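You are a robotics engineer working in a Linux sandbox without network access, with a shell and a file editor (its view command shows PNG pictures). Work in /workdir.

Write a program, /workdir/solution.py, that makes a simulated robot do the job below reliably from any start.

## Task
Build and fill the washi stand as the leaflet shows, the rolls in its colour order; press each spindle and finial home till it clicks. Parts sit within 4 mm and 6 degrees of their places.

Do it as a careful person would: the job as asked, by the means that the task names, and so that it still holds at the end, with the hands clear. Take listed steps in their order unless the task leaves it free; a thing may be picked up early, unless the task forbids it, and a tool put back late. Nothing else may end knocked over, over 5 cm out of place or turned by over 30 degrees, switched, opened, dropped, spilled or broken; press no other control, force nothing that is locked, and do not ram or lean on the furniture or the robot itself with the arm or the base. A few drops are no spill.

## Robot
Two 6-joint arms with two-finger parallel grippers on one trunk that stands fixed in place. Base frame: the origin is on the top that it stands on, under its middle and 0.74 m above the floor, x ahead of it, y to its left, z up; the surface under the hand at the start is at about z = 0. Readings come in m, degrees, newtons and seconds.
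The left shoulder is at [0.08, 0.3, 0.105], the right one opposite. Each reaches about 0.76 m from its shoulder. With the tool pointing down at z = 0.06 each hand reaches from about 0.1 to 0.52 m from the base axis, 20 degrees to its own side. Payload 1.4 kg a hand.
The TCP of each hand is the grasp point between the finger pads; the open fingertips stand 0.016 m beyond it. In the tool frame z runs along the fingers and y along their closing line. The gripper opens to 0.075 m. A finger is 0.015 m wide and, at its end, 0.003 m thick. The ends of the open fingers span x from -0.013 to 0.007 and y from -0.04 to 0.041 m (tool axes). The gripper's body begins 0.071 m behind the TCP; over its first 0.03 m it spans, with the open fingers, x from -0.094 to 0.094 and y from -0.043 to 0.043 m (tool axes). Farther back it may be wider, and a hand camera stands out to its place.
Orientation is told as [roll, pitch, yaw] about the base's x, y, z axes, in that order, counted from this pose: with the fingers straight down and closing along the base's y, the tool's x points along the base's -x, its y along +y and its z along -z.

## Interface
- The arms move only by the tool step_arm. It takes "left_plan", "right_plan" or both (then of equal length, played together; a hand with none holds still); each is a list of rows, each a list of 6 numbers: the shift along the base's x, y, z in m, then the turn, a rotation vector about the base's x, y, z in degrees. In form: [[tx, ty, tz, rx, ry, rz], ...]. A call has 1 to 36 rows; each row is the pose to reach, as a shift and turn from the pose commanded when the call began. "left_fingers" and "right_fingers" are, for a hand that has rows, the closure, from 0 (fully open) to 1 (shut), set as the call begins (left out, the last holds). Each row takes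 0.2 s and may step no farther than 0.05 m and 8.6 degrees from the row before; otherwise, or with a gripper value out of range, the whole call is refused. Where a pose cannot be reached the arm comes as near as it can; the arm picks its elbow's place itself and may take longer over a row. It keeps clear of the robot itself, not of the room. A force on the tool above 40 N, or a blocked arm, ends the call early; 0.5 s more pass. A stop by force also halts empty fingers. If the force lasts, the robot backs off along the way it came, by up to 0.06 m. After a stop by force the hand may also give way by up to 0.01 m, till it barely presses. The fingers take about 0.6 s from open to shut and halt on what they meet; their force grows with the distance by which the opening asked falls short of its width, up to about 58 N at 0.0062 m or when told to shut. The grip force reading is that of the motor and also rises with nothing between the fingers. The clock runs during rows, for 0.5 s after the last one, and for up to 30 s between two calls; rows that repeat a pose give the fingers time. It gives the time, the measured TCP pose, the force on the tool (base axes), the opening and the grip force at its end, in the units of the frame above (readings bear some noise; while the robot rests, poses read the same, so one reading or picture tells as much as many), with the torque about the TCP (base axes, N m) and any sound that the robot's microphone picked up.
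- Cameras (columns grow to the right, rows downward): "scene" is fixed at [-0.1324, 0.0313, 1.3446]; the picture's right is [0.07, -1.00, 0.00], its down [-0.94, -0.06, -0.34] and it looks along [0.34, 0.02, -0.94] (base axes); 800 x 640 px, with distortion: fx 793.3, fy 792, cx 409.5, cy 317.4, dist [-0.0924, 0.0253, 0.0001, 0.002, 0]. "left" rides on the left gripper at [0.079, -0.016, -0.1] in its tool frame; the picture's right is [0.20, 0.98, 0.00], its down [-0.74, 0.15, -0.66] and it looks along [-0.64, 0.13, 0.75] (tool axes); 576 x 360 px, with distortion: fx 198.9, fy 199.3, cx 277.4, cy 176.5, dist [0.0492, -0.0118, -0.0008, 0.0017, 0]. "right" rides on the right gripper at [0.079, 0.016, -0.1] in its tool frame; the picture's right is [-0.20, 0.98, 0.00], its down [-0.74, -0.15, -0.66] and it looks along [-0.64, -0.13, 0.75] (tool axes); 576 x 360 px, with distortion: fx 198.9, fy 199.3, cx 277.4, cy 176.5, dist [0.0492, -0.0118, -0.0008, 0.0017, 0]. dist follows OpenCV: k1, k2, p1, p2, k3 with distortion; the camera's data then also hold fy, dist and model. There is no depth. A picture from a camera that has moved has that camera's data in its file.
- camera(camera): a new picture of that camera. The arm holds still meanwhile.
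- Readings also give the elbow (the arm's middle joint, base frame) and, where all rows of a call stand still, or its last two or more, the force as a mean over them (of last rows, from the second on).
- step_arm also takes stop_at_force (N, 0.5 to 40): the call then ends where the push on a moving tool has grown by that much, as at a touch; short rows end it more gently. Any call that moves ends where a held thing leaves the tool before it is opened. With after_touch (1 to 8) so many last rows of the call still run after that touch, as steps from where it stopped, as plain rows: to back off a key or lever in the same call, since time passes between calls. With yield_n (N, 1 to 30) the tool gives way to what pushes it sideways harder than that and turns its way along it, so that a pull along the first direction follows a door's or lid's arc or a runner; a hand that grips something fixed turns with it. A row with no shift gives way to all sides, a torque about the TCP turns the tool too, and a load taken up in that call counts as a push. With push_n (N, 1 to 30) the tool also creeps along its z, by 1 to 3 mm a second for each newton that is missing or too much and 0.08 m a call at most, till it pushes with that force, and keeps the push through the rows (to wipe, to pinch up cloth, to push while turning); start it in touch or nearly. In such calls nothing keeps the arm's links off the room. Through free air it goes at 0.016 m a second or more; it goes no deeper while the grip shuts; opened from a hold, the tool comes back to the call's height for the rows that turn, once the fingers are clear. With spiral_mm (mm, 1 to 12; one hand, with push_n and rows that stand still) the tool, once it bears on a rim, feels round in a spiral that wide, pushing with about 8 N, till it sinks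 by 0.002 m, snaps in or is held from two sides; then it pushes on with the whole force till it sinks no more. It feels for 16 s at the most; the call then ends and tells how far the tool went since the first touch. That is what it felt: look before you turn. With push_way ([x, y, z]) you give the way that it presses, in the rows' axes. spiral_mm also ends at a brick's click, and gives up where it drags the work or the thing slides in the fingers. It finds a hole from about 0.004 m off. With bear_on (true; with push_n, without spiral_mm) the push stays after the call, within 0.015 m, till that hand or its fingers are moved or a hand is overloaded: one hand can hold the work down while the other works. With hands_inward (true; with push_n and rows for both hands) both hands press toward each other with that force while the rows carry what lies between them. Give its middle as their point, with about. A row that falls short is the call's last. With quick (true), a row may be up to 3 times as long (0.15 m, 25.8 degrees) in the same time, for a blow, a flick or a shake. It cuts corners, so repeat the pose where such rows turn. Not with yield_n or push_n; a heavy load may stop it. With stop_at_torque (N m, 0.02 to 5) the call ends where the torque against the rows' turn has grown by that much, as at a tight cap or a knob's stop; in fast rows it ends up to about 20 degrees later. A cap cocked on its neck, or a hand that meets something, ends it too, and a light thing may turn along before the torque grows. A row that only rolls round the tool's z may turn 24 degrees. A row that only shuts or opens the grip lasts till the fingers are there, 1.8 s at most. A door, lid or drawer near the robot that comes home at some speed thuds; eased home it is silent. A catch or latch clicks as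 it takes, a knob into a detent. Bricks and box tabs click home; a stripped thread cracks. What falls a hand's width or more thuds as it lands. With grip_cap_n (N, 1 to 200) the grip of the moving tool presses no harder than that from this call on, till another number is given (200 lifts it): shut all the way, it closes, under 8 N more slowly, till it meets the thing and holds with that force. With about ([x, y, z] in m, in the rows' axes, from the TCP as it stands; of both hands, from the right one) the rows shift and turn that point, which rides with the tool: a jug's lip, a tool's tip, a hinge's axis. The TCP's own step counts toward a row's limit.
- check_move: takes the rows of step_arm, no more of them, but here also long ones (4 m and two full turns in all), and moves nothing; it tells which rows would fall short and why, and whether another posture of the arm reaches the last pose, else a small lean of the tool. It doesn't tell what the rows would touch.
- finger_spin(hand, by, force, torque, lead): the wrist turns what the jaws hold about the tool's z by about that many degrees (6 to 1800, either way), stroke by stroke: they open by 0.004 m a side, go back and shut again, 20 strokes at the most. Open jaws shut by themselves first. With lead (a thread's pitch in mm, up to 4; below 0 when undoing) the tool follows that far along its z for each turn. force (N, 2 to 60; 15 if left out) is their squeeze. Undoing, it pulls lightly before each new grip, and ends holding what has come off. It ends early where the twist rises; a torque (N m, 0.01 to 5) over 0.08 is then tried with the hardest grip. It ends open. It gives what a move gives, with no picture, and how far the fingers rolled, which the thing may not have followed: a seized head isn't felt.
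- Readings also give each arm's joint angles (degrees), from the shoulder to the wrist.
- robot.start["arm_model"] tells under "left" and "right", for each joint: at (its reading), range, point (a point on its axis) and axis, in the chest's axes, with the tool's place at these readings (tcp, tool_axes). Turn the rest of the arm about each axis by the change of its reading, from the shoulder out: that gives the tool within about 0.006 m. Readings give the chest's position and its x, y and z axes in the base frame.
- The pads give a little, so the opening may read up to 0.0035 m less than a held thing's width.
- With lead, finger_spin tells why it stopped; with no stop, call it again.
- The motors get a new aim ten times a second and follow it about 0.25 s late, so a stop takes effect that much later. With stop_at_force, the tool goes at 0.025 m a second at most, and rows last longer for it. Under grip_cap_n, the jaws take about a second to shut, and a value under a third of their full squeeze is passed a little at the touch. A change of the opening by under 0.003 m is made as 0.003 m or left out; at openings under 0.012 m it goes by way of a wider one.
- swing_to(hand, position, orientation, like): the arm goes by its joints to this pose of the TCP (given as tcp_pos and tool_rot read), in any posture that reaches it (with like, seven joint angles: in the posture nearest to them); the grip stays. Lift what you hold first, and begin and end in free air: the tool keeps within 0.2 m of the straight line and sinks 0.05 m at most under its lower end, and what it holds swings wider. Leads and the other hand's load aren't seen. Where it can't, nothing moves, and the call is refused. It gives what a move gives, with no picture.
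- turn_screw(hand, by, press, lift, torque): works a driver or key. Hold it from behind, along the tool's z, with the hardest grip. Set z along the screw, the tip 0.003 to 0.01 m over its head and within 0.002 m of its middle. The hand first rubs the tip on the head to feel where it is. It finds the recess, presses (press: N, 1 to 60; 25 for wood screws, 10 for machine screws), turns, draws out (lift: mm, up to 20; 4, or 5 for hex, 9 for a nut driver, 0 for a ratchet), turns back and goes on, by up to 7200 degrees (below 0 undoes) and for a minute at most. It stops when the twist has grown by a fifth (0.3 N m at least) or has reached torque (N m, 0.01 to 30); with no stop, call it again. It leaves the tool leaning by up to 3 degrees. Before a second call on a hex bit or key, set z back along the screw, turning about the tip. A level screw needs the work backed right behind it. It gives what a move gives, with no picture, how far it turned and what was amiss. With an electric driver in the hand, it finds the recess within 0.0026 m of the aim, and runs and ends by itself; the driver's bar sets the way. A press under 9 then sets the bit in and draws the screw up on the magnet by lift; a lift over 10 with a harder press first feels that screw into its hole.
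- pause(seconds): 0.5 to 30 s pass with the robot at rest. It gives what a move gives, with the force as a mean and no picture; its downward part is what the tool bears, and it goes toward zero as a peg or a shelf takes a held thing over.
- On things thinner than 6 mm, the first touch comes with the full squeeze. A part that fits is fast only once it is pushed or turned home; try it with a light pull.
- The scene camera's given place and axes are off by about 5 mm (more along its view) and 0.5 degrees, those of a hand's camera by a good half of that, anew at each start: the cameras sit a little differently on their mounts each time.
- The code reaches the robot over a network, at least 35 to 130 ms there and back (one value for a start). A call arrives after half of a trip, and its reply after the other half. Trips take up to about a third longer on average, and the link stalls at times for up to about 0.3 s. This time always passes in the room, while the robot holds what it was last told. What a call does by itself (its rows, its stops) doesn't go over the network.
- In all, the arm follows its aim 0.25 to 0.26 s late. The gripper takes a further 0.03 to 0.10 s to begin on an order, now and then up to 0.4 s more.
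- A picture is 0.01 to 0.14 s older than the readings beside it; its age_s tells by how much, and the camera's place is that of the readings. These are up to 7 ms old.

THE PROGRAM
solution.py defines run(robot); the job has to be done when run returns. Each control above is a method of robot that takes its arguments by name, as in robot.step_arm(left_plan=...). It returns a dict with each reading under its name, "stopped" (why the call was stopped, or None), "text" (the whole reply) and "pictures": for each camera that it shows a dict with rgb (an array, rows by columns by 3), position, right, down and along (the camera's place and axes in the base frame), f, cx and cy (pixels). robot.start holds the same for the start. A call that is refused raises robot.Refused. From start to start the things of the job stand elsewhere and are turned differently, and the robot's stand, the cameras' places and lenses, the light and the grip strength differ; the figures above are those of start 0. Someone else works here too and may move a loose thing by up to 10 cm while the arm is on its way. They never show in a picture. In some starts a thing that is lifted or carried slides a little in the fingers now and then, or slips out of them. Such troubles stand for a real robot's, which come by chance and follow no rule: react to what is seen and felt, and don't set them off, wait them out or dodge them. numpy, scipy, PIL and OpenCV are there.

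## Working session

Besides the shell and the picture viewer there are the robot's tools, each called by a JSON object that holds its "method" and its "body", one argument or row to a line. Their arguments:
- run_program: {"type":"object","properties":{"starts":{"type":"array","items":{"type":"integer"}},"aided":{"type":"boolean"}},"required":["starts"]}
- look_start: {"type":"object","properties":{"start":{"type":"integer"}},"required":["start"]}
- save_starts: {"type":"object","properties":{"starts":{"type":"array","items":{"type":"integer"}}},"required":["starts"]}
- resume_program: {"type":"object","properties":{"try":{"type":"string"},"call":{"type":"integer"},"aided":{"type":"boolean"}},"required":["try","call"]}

Start 0 reads:
t: 0.0
left_tcp_pos: [0.3972, 0.2974, 0.1134]
left_tool_rot: [-0.1, 1.2, 0.0]
left_wrist_force: [0.0, -0.2, -1.1]
left_ft_torque: [0.01, -0.02, -0.02]
left_width: 0.075
left_grasp_force: 0.0
left_joint angles: [0.3, 25.6, 0.0, 75.9, 79.6, 89.9, 0.4]
left_elbow: [0.194, 0.299, 0.3431]
right_tcp_pos: [0.3981, -0.2977, 0.1204]
right_tool_rot: [0.1, 1.7, 0.0]
right_wrist_force: [-0.5, -0.3, -0.3]
right_ft_torque: [-0.01, 0.03, 0.02]
right_width: 0.075
right_grasp_force: 0.0
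right_joint angles: [0.3, 26.4, 0.0, 73.3, 81.9, 89.9, 0.4]
right_elbow: [0.197, -0.2992, 0.3422]
chest position: [0.0001, 0.0001, 0.1049]
chest axes: [[1.0, 0.0, 0.0], [0.0, 1.0, 0.0], [0.0, 0.0, 1.0]]
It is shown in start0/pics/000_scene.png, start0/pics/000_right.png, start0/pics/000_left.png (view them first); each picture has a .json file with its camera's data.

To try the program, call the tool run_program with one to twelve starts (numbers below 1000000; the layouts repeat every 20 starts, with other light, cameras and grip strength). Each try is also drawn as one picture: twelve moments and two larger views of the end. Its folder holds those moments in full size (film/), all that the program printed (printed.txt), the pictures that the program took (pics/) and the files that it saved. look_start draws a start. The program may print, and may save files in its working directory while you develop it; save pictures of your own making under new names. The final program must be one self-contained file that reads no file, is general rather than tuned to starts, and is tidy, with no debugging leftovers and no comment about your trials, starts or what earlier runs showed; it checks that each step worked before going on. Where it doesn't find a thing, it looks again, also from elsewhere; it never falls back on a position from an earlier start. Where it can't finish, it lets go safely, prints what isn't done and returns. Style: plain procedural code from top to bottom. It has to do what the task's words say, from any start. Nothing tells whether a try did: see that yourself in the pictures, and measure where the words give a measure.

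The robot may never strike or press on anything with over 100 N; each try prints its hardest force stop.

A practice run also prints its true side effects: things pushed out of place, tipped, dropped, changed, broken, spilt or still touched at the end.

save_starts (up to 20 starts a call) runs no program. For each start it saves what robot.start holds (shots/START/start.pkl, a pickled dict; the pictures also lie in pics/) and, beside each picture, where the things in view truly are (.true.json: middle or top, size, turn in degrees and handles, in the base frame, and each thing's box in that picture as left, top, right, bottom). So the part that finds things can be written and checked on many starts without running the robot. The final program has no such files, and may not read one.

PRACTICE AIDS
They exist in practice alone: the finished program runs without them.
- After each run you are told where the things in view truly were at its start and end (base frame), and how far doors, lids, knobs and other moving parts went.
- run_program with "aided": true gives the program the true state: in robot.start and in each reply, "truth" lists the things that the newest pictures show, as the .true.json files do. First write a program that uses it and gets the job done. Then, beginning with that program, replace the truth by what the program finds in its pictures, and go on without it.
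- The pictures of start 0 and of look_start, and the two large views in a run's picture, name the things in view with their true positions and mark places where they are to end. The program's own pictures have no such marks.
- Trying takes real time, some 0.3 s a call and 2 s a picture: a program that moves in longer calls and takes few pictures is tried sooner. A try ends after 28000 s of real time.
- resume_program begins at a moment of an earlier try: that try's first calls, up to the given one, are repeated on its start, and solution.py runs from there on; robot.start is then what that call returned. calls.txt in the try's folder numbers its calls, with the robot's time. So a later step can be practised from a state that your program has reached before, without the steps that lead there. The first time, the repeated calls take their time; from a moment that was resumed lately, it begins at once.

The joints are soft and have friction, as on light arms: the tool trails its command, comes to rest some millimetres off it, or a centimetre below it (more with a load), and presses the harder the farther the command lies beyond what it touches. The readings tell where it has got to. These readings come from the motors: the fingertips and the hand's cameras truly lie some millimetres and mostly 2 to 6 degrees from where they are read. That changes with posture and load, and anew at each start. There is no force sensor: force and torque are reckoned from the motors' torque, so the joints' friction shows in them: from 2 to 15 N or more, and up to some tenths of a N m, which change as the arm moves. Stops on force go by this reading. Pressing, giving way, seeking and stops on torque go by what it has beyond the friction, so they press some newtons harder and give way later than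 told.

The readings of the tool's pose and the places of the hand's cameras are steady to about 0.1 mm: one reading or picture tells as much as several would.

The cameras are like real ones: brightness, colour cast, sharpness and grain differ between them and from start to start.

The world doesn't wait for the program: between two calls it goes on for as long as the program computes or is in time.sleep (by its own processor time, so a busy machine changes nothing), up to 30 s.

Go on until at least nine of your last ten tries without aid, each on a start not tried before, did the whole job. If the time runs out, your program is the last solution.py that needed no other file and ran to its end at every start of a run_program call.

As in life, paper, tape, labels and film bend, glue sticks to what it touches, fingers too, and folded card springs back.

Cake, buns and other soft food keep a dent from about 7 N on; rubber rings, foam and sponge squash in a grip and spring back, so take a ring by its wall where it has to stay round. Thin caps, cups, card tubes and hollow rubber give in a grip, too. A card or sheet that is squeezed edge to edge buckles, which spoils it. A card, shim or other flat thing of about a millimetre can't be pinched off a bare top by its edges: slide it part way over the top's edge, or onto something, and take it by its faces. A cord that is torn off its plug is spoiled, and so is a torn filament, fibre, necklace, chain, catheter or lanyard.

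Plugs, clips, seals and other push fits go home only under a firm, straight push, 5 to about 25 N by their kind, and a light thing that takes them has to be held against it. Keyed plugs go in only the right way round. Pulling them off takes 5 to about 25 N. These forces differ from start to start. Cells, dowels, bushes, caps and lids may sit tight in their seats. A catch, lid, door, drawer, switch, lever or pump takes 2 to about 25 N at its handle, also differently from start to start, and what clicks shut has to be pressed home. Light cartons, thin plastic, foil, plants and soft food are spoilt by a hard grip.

```bash
cd /workdir; ls -laR . | head -50; cat start0/pics/*.json | head -150; nproc; free -g
```

```text
.:
total 16
drwxr-xr-x  4 agent agent 4096 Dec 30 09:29 .
drwxr-xr-x 22 root  root  4096 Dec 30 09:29 ..
drwxr-xr-x  2 agent agent 4096 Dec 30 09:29 pics
drwxr-xr-x  3 agent agent 4096 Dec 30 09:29 start0

./pics:
total 8
drwxr-xr-x 2 agent agent 4096 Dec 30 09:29 .
drwxr-xr-x 4 agent agent 4096 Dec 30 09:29 ..

./start0:
total 12
drwxr-xr-x 3 agent agent 4096 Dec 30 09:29 .
drwxr-xr-x 4 agent agent 4096 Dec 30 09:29 ..
drwxr-xr-x 2 agent agent 4096 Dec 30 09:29 pics

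./start0/pics:
total 1208
drwxr-xr-x 2 agent agent   4096 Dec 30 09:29 .
drwxr-xr-x 3 agent agent   4096 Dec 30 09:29 ..
-rw-r--r-- 1 agent agent    274 Jan  1  1970 000_left.json
-rw-r--r-- 1 agent agent 258397 Jan  1  1970 000_left.png
-rw-r--r-- 1 agent agent    279 Jan  1  1970 000_right.json
-rw-r--r-- 1 agent agent 287424 Jan  1  1970 000_right.png
-rw-r--r-- 1 agent agent    276 Jan  1  1970 000_scene.json
-rw-r--r-- 1 agent agent 661089 Jan  1  1970 000_scene.png
{"position": [0.321, 0.2816, 0.2133], "right": [-0.204, 0.9789, 0.0042], "down": [0.7522, 0.154, 0.6406], "along": [0.6265, 0.1338, -0.7679], "f": 198.9, "cx": 277.4, "cy": 176.5, "fy": 199.3, "dist": [0.0492, -0.0118, -0.0008, 0.0017, 0], "model": "radial", "age_s": 0.041}{"position": [0.3218, -0.2815, 0.2229], "right": [0.203, 0.9792, -0.0027], "down": [0.7574, -0.1552, 0.6342], "along": [0.6206, -0.1308, -0.7731], "f": 198.9, "cx": 277.4, "cy": 176.5, "fy": 199.3, "dist": [0.0492, -0.0118, -0.0008, 0.0017, 0], "model": "radial", "age_s": 0.021}{"position": [-0.1324, 0.0313, 1.3446], "right": [0.0684, -0.9977, 0.0], "down": [-0.9369, -0.0642, -0.3436], "along": [0.3428, 0.0235, -0.9391], "f": 793.3, "cx": 409.5, "cy": 317.4, "fy": 792.0, "dist": [-0.0924, 0.0253, 0.0001, 0.002, 0], "model": "radial", "age_s": 0.042}2
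               total        used        free      shared  buff/cache   available
Mem:               3           0           3           0           0           3
Swap:              0           0           0
```

View /workdir/start0/pics/000_scene.png

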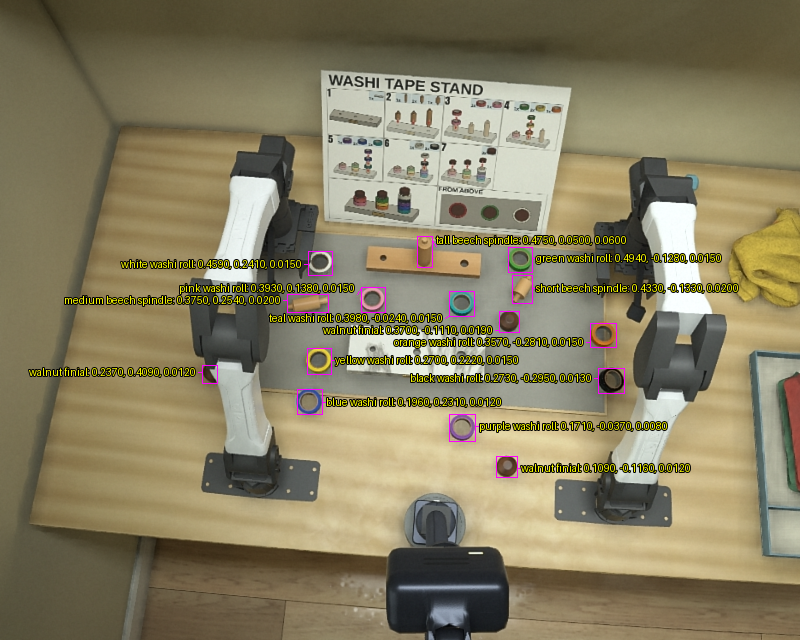

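View /workdir/start0/pics/000_right.png

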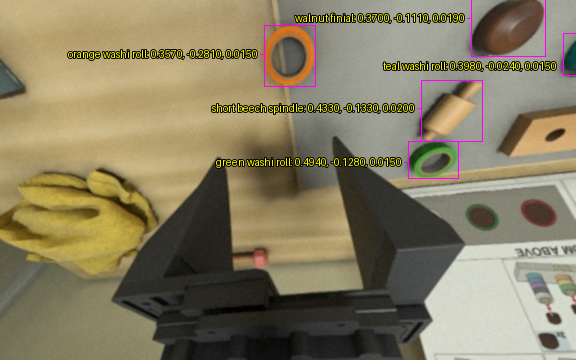

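View /workdir/start0/pics/000_left.png

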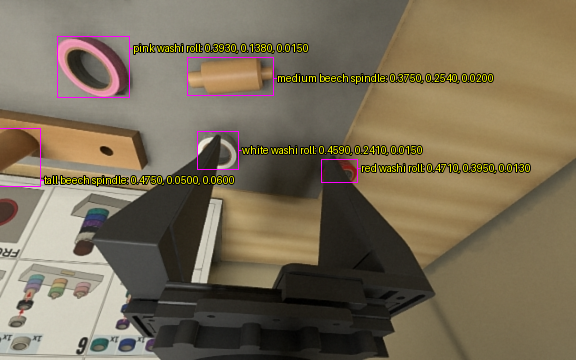

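{"method": "save_starts", "body": {
  "starts": [0,1,2,3,4,5,6,7,8,9,10,11,12,13,14,15,16,17,18,19]
}}

```text
shots/0: start.pkl, pics/000_scene.true.json, pics/000_right.true.json, pics/000_left.true.json
shots/1: start.pkl, pics/000_scene.true.json, pics/000_right.true.json, pics/000_left.true.json
shots/2: start.pkl, pics/000_scene.true.json, pics/000_right.true.json, pics/000_left.true.json
shots/3: start.pkl, pics/000_scene.true.json, pics/000_right.true.json, pics/000_left.true.json
shots/4: start.pkl, pics/000_scene.true.json, pics/000_right.true.json, pics/000_left.true.json
shots/5: start.pkl, pics/000_scene.true.json, pics/000_right.true.json, pics/000_left.true.json
shots/6: start.pkl, pics/000_scene.true.json, pics/000_right.true.json, pics/000_left.true.json
shots/7: start.pkl, pics/000_scene.true.json, pics/000_right.true.json, pics/000_left.true.json
shots/8: start.pkl, pics/000_scene.true.json, pics/000_right.true.json, pics/000_left.true.json
shots/9: start.pkl, pics/000_scene.true.json, pics/000_right.true.json, pics/000_left.true.json
shots/10: start.pkl, pics/000_scene.true.json, pics/000_right.true.json, pics/000_left.true.json
shots/11: start.pkl, pics/000_scene.true.json, pics/000_right.true.json, pics/000_left.true.json
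shots/12: start.pkl, pics/000_scene.true.json, pics/000_right.true.json, pics/000_left.true.json
shots/13: start.pkl, pics/000_scene.true.json, pics/000_right.true.json, pics/000_left.true.json
shots/14: start.pkl, pics/000_scene.true.json, pics/000_right.true.json, pics/000_left.true.json
shots/15: start.pkl, pics/000_scene.true.json, pics/000_right.true.json, pics/000_left.true.json
shots/16: start.pkl, pics/000_scene.true.json, pics/000_right.true.json, pics/000_left.true.json
shots/17: start.pkl, pics/000_scene.true.json, pics/000_right.true.json, pics/000_left.true.json
shots/18: start.pkl, pics/000_scene.true.json, pics/000_right.true.json, pics/000_left.true.json
shots/19: start.pkl, pics/000_scene.true.json, pics/000_right.true.json, pics/000_left.true.json
```

```bash
cd /workdir; ls -R shots | head -40; cat shots/0/pics/*scene*.true.json; python -c "
import pickle
s=pickle.load(open('shots/0/start.pkl','rb'))
for k,v in s.items():
    if k!='pictures': print(k,v)
for k,v in s['pictures'].items(): print(k,{a:(b if a!='rgb' else b.shape) for a,b in v.items()})
"; python -V; pip list 2>/dev/null
```

```text
shots:
0
1
10
11
12
13
14
15
16
17
18
19
2
3
4
5
6
7
8
9

shots/0:
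pics
start.pkl

shots/0/pics:
000_left.json
000_left.png
000_left.true.json
000_right.json
000_right.png
000_right.true.json
000_scene.json
000_scene.png
000_scene.true.json

shots/1:
pics
start.pkl
{"time_s": 0.0, "things": [{"name": "pink washi roll", "centre": [0.393, 0.138, 0.015], "size": [0.042, 0.042, 0.015], "yaw": 109.0, "tilt": 0, "foot_top_z": [0.007, 0.022], "box": [361, 287, 385, 312]}, {"name": "red washi roll", "centre": [0.471, 0.395, 0.013], "size": [0.042, 0.042, 0.015], "yaw": 11.0, "tilt": 16, "foot_top_z": [-0.001, 0.027]}, {"name": "orange washi roll", "centre": [0.357, -0.281, 0.015], "size": [0.042, 0.042, 0.015], "yaw": 11.0, "tilt": 0, "foot_top_z": [0.007, 0.022], "box": [590, 323, 616, 347]}, {"name": "yellow washi roll", "centre": [0.27, 0.222, 0.015], "size": [0.042, 0.042, 0.015], "yaw": 132.0, "tilt": 0, "foot_top_z": [0.007, 0.022], "box": [307, 348, 331, 374]}, {"name": "green washi roll", "centre": [0.494, -0.128, 0.015], "size": [0.042, 0.042, 0.015], "yaw": -5.0, "tilt": 0, "foot_top_z": [0.007, 0.022], "box": [508, 247, 532, 272]}, {"name": "teal washi roll", "centre": [0.398, -0.024, 0.015], "size": [0.042, 0.042, 0.015], "yaw": -98.0, "tilt": 0, "foot_top_z": [0.007, 0.022], "box": [449, 291, 474, 316]}, {"name": "blue washi roll", "centre": [0.196, 0.231, 0.012], "size": [0.042, 0.042, 0.015], "yaw": -16.0, "tilt": 12, "foot_top_z": [-0.001, 0.024], "box": [297, 389, 322, 414]}, {"name": "purple washi roll", "centre": [0.171, -0.037, 0.008], "size": [0.042, 0.042, 0.015], "yaw": -93.0, "tilt": 0, "foot_top_z": [0.0, 0.015], "box": [449, 414, 475, 441]}, {"name": "black washi roll", "centre": [0.273, -0.295, 0.013], "size": [0.042, 0.042, 0.015], "yaw": 31.0, "tilt": 17, "foot_top_z": [-0.002, 0.029], "box": [598, 368, 624, 393]},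 {"name": "white washi roll", "centre": [0.459, 0.241, 0.015], "size": [0.042, 0.042, 0.015], "yaw": -8.0, "tilt": 0, "foot_top_z": [0.007, 0.022], "box": [308, 251, 332, 275]}, {"name": "short beech spindle", "centre": [0.433, -0.133, 0.02], "size": [0.026, 0.026, 0.059], "yaw": -89.0, "tilt": 90, "foot_top_z": [0.007, 0.033], "box": [512, 275, 532, 303]}, {"name": "walnut finial", "centre": [0.237, 0.409, 0.012], "size": [0.035, 0.033, 0.023], "yaw": -144.0, "tilt": 0, "foot_top_z": [0.0, 0.023], "box": [202, 365, 217, 383]}, {"name": "medium beech spindle", "centre": [0.375, 0.254, 0.02], "size": [0.026, 0.026, 0.074], "yaw": -164.0, "tilt": 90, "foot_top_z": [0.007, 0.033], "box": [287, 294, 328, 312]}, {"name": "walnut finial", "centre": [0.109, -0.116, 0.012], "size": [0.035, 0.033, 0.023], "yaw": 28.0, "tilt": 0, "foot_top_z": [0.0, 0.023], "box": [496, 456, 517, 477]}, {"name": "tall beech spindle", "centre": [0.475, 0.05, 0.06], "size": [0.026, 0.026, 0.104], "yaw": 90.0, "tilt": 0, "foot_top_z": [0.008, 0.112], "box": [417, 236, 432, 267]}, {"name": "walnut finial", "centre": [0.37, -0.111, 0.019], "size": [0.035, 0.033, 0.023], "yaw": 83.0, "tilt": 0, "foot_top_z": [0.007, 0.03], "box": [499, 311, 519, 332]}]}stopped None
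text t: 0.0
left_tcp_pos: [0.3972, 0.2974, 0.1134]
left_tool_rot: [-0.1, 1.2, 0.0]
left_wrist_force: [0.0, -0.2, -1.1]
left_ft_torque: [0.01, -0.02, -0.02]
left_width: 0.075
left_grasp_force: 0.0
left_joint angles: [0.3, 25.6, 0.0, 75.9, 79.6, 89.9, 0.4]
left_elbow: [0.194, 0.299, 0.3431]
right_tcp_pos: [0.3981, -0.2977, 0.1204]
right_tool_rot: [0.1, 1.7, 0.0]
right_wrist_force: [-0.5, -0.3, -0.3]
right_ft_torque: [-0.01, 0.03, 0.02]
right_width: 0.075
right_grasp_force: 0.0
right_joint angles: [0.3, 26.4, 0.0, 73.3, 81.9, 89.9, 0.4]
right_elbow: [0.197, -0.2992, 0.3422]
chest position: [0.0001, 0.0001, 0.1049]
chest axes: [[1.0, 0.0, 0.0], [0.0, 1.0, 0.0], [0.0, 0.0, 1.0]]
t 0.0
left_tcp_pos [0.3972, 0.2974, 0.1134]
left_tool_rot [-0.1, 1.2, 0.0]
left_wrist_force [0.0, -0.2, -1.1]
left_ft_torque [0.01, -0.02, -0.02]
left_width 0.075
left_grasp_force 0.0
left_joint angles [0.3, 25.6, 0.0, 75.9, 79.6, 89.9, 0.4]
left_elbow [0.194, 0.299, 0.3431]
right_tcp_pos [0.3981, -0.2977, 0.1204]
right_tool_rot [0.1, 1.7, 0.0]
right_wrist_force [-0.5, -0.3, -0.3]
right_ft_torque [-0.01, 0.03, 0.02]
right_width 0.075
right_grasp_force 0.0
right_joint angles [0.3, 26.4, 0.0, 73.3, 81.9, 89.9, 0.4]
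right_elbow [0.197, -0.2992, 0.3422]
chest position [0.0001, 0.0001, 0.1049]
chest axes [[1.0, 0.0, 0.0], [0.0, 1.0, 0.0], [0.0, 0.0, 1.0]]
arm_model {'left': {'at': [0.35, 25.65, 0.0, 75.94, 79.63, 89.89, 0.39], 'range': [[-148.0, 173.0], [-88.0, 118.0], [0.0, 0.0], [2.0, 175.0], [-88.0, 88.0], [2.0, 178.0], [-118.0, 118.0]], 'point': [[0.06, 0.3, -0.0409], [0.08, 0.2999, 0.0], [0.08, 0.2999, 0.0], [0.1943, 0.2992, 0.238], [0.4463, 0.2976, 0.2476], [0.4842, 0.2974, 0.1727], [0.444, 0.2976, 0.1383]], 'axis': [[0.0, 0.0, -1.0], [0.006, 1.0, 0.0], [0.0, 0.0, 0.0], [0.006, 1.0, 0.0], [0.006, 1.0, 0.0], [0.9998, -0.006, -0.0213], [0.0213, 0.0018, 0.9998]], 'slides': [False, False, False, False, False, False, False], 'tcp': [0.3972, 0.2974, 0.0083], 'tool_axes': [[-0.9998, -0.0008, 0.0213], [-0.0008, 1.0, -0.0017], [-0.0213, -0.0018, -0.9998]]}, 'right': {'at': [0.33, 26.4, 0.0, 73.34, 81.93, 89.9, 0.36], 'range': [[-148.0, 173.0], [-88.0, 118.0], [0.0, 0.0], [2.0, 175.0], [-88.0, 88.0], [2.0, 178.0], [-118.0, 118.0]], 'point': [[0.06, -0.3, -0.0409], [0.08, -0.2999, 0.0], [0.08, -0.2999, 0.0], [0.1974, -0.2992, 0.2365], [0.449, -0.2977, 0.2542], [0.4863, -0.2976, 0.1791], [0.4458, -0.2977, 0.1449]], 'axis': [[0.0, 0.0, 1.0], [-0.0057, 1.0, 0.0], [0.0, 0.0, 0.0], [-0.0057, 1.0, 0.0], [-0.0057, 1.0, 0.0], [-0.9996, -0.0057, 0.0293], [-0.0293, 0.0016, -0.9996]], 'slides': [False, False, False, False, False, False, False], 'tcp': [0.398, -0.2975, 0.0153], 'tool_axes': [[-0.9996, 0.0006, 0.0293], [0.0007, 1.0, 0.0016], [-0.0293, 0.0016, -0.9996]]}}
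scene {'position': array([-0.1324,  0.0313,  1.3446]), 'right': array([ 0.0684, -0.9977,  0.    ]), 'down': array([-0.9369, -0.0642, -0.3436]), 'along': array([ 0.3428,  0.0235, -0.9391]), 'f': 793.3, 'cx': 409.5, 'cy': 317.4, 'fy': 792.0, 'dist': array([-0.0924,  0.0253,  0.0001,  0.002 ,  0.    ]), 'model': 'radial', 'age_s': 0.042, 'rgb': (640, 800, 3)}
right {'position': array([ 0.3218, -0.2815,  0.2229]), 'right': array([ 0.203 ,  0.9792, -0.0027]), 'down': array([ 0.7574, -0.1552,  0.6342]), 'along': array([ 0.6206, -0.1308, -0.7731]), 'f': 198.9, 'cx': 277.4, 'cy': 176.5, 'fy': 199.3, 'dist': array([ 0.0492, -0.0118, -0.0008,  0.0017,  0.    ]), 'model': 'radial', 'age_s': 0.021, 'rgb': (360, 576, 3)}
left {'position': array([0.321 , 0.2816, 0.2133]), 'right': array([-0.204 ,  0.9789,  0.0042]), 'down': array([0.7522, 0.154 , 0.6406]), 'along': array([ 0.6265,  0.1338, -0.7679]), 'f': 198.9, 'cx': 277.4, 'cy': 176.5, 'fy': 199.3, 'dist': array([ 0.0492, -0.0118, -0.0008,  0.0017,  0.    ]), 'model': 'radial', 'age_s': 0.041, 'rgb': (360, 576, 3)}
Python 3.13.15
```

```bash
cd /workdir; mkdir -p v; python -c "
import cv2,numpy as np
im=cv2.imread('shots/0/pics/000_scene.png')
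c=im[60:240,310:585]
cv2.imwrite('v/a.png',cv2.resize(c,None,fx=5,fy=5,interpolation=cv2.INTER_CUBIC))
for k in range(5):
    ims=[cv2.imread(f'shots/{k*4+i}/pics/000_scene.png') for i in range(4)]
    cv2.imwrite(f'v/s{k}.png',np.vstack([np.hstack(ims[:2]),np.hstack(ims[2:])]))
"; python -c "
import numpy, scipy, cv2, PIL; print(numpy.__version__, scipy.__version__, cv2.__version__, PIL.__version__)"; python -c "import matplotlib" ; python -c "import torch"; python -c "import sklearn"; which gcc g++ cc; python -c "import mujoco"
```

```text
2.3.5 1.16.1 4.12.0 12.3.0Traceback (most recent call last):
  File "<string>", line 1, in <module>
    import matplotlib
ModuleNotFoundError: No module named 'matplotlib'
Traceback (most recent call last):
  File "<string>", line 1, in <module>
    import torch
ModuleNotFoundError: No module named 'torch'
Traceback (most recent call last):
  File "<string>", line 1, in <module>
    import sklearn
ModuleNotFoundError: No module named 'sklearn'
which: no gcc in (/usr/local/sbin:/usr/local/bin:/usr/sbin:/usr/bin:/sbin:/bin)
which: no g++ in (/usr/local/sbin:/usr/local/bin:/usr/sbin:/usr/bin:/sbin:/bin)
which: no cc in (/usr/local/sbin:/usr/local/bin:/usr/sbin:/usr/bin:/sbin:/bin)
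```

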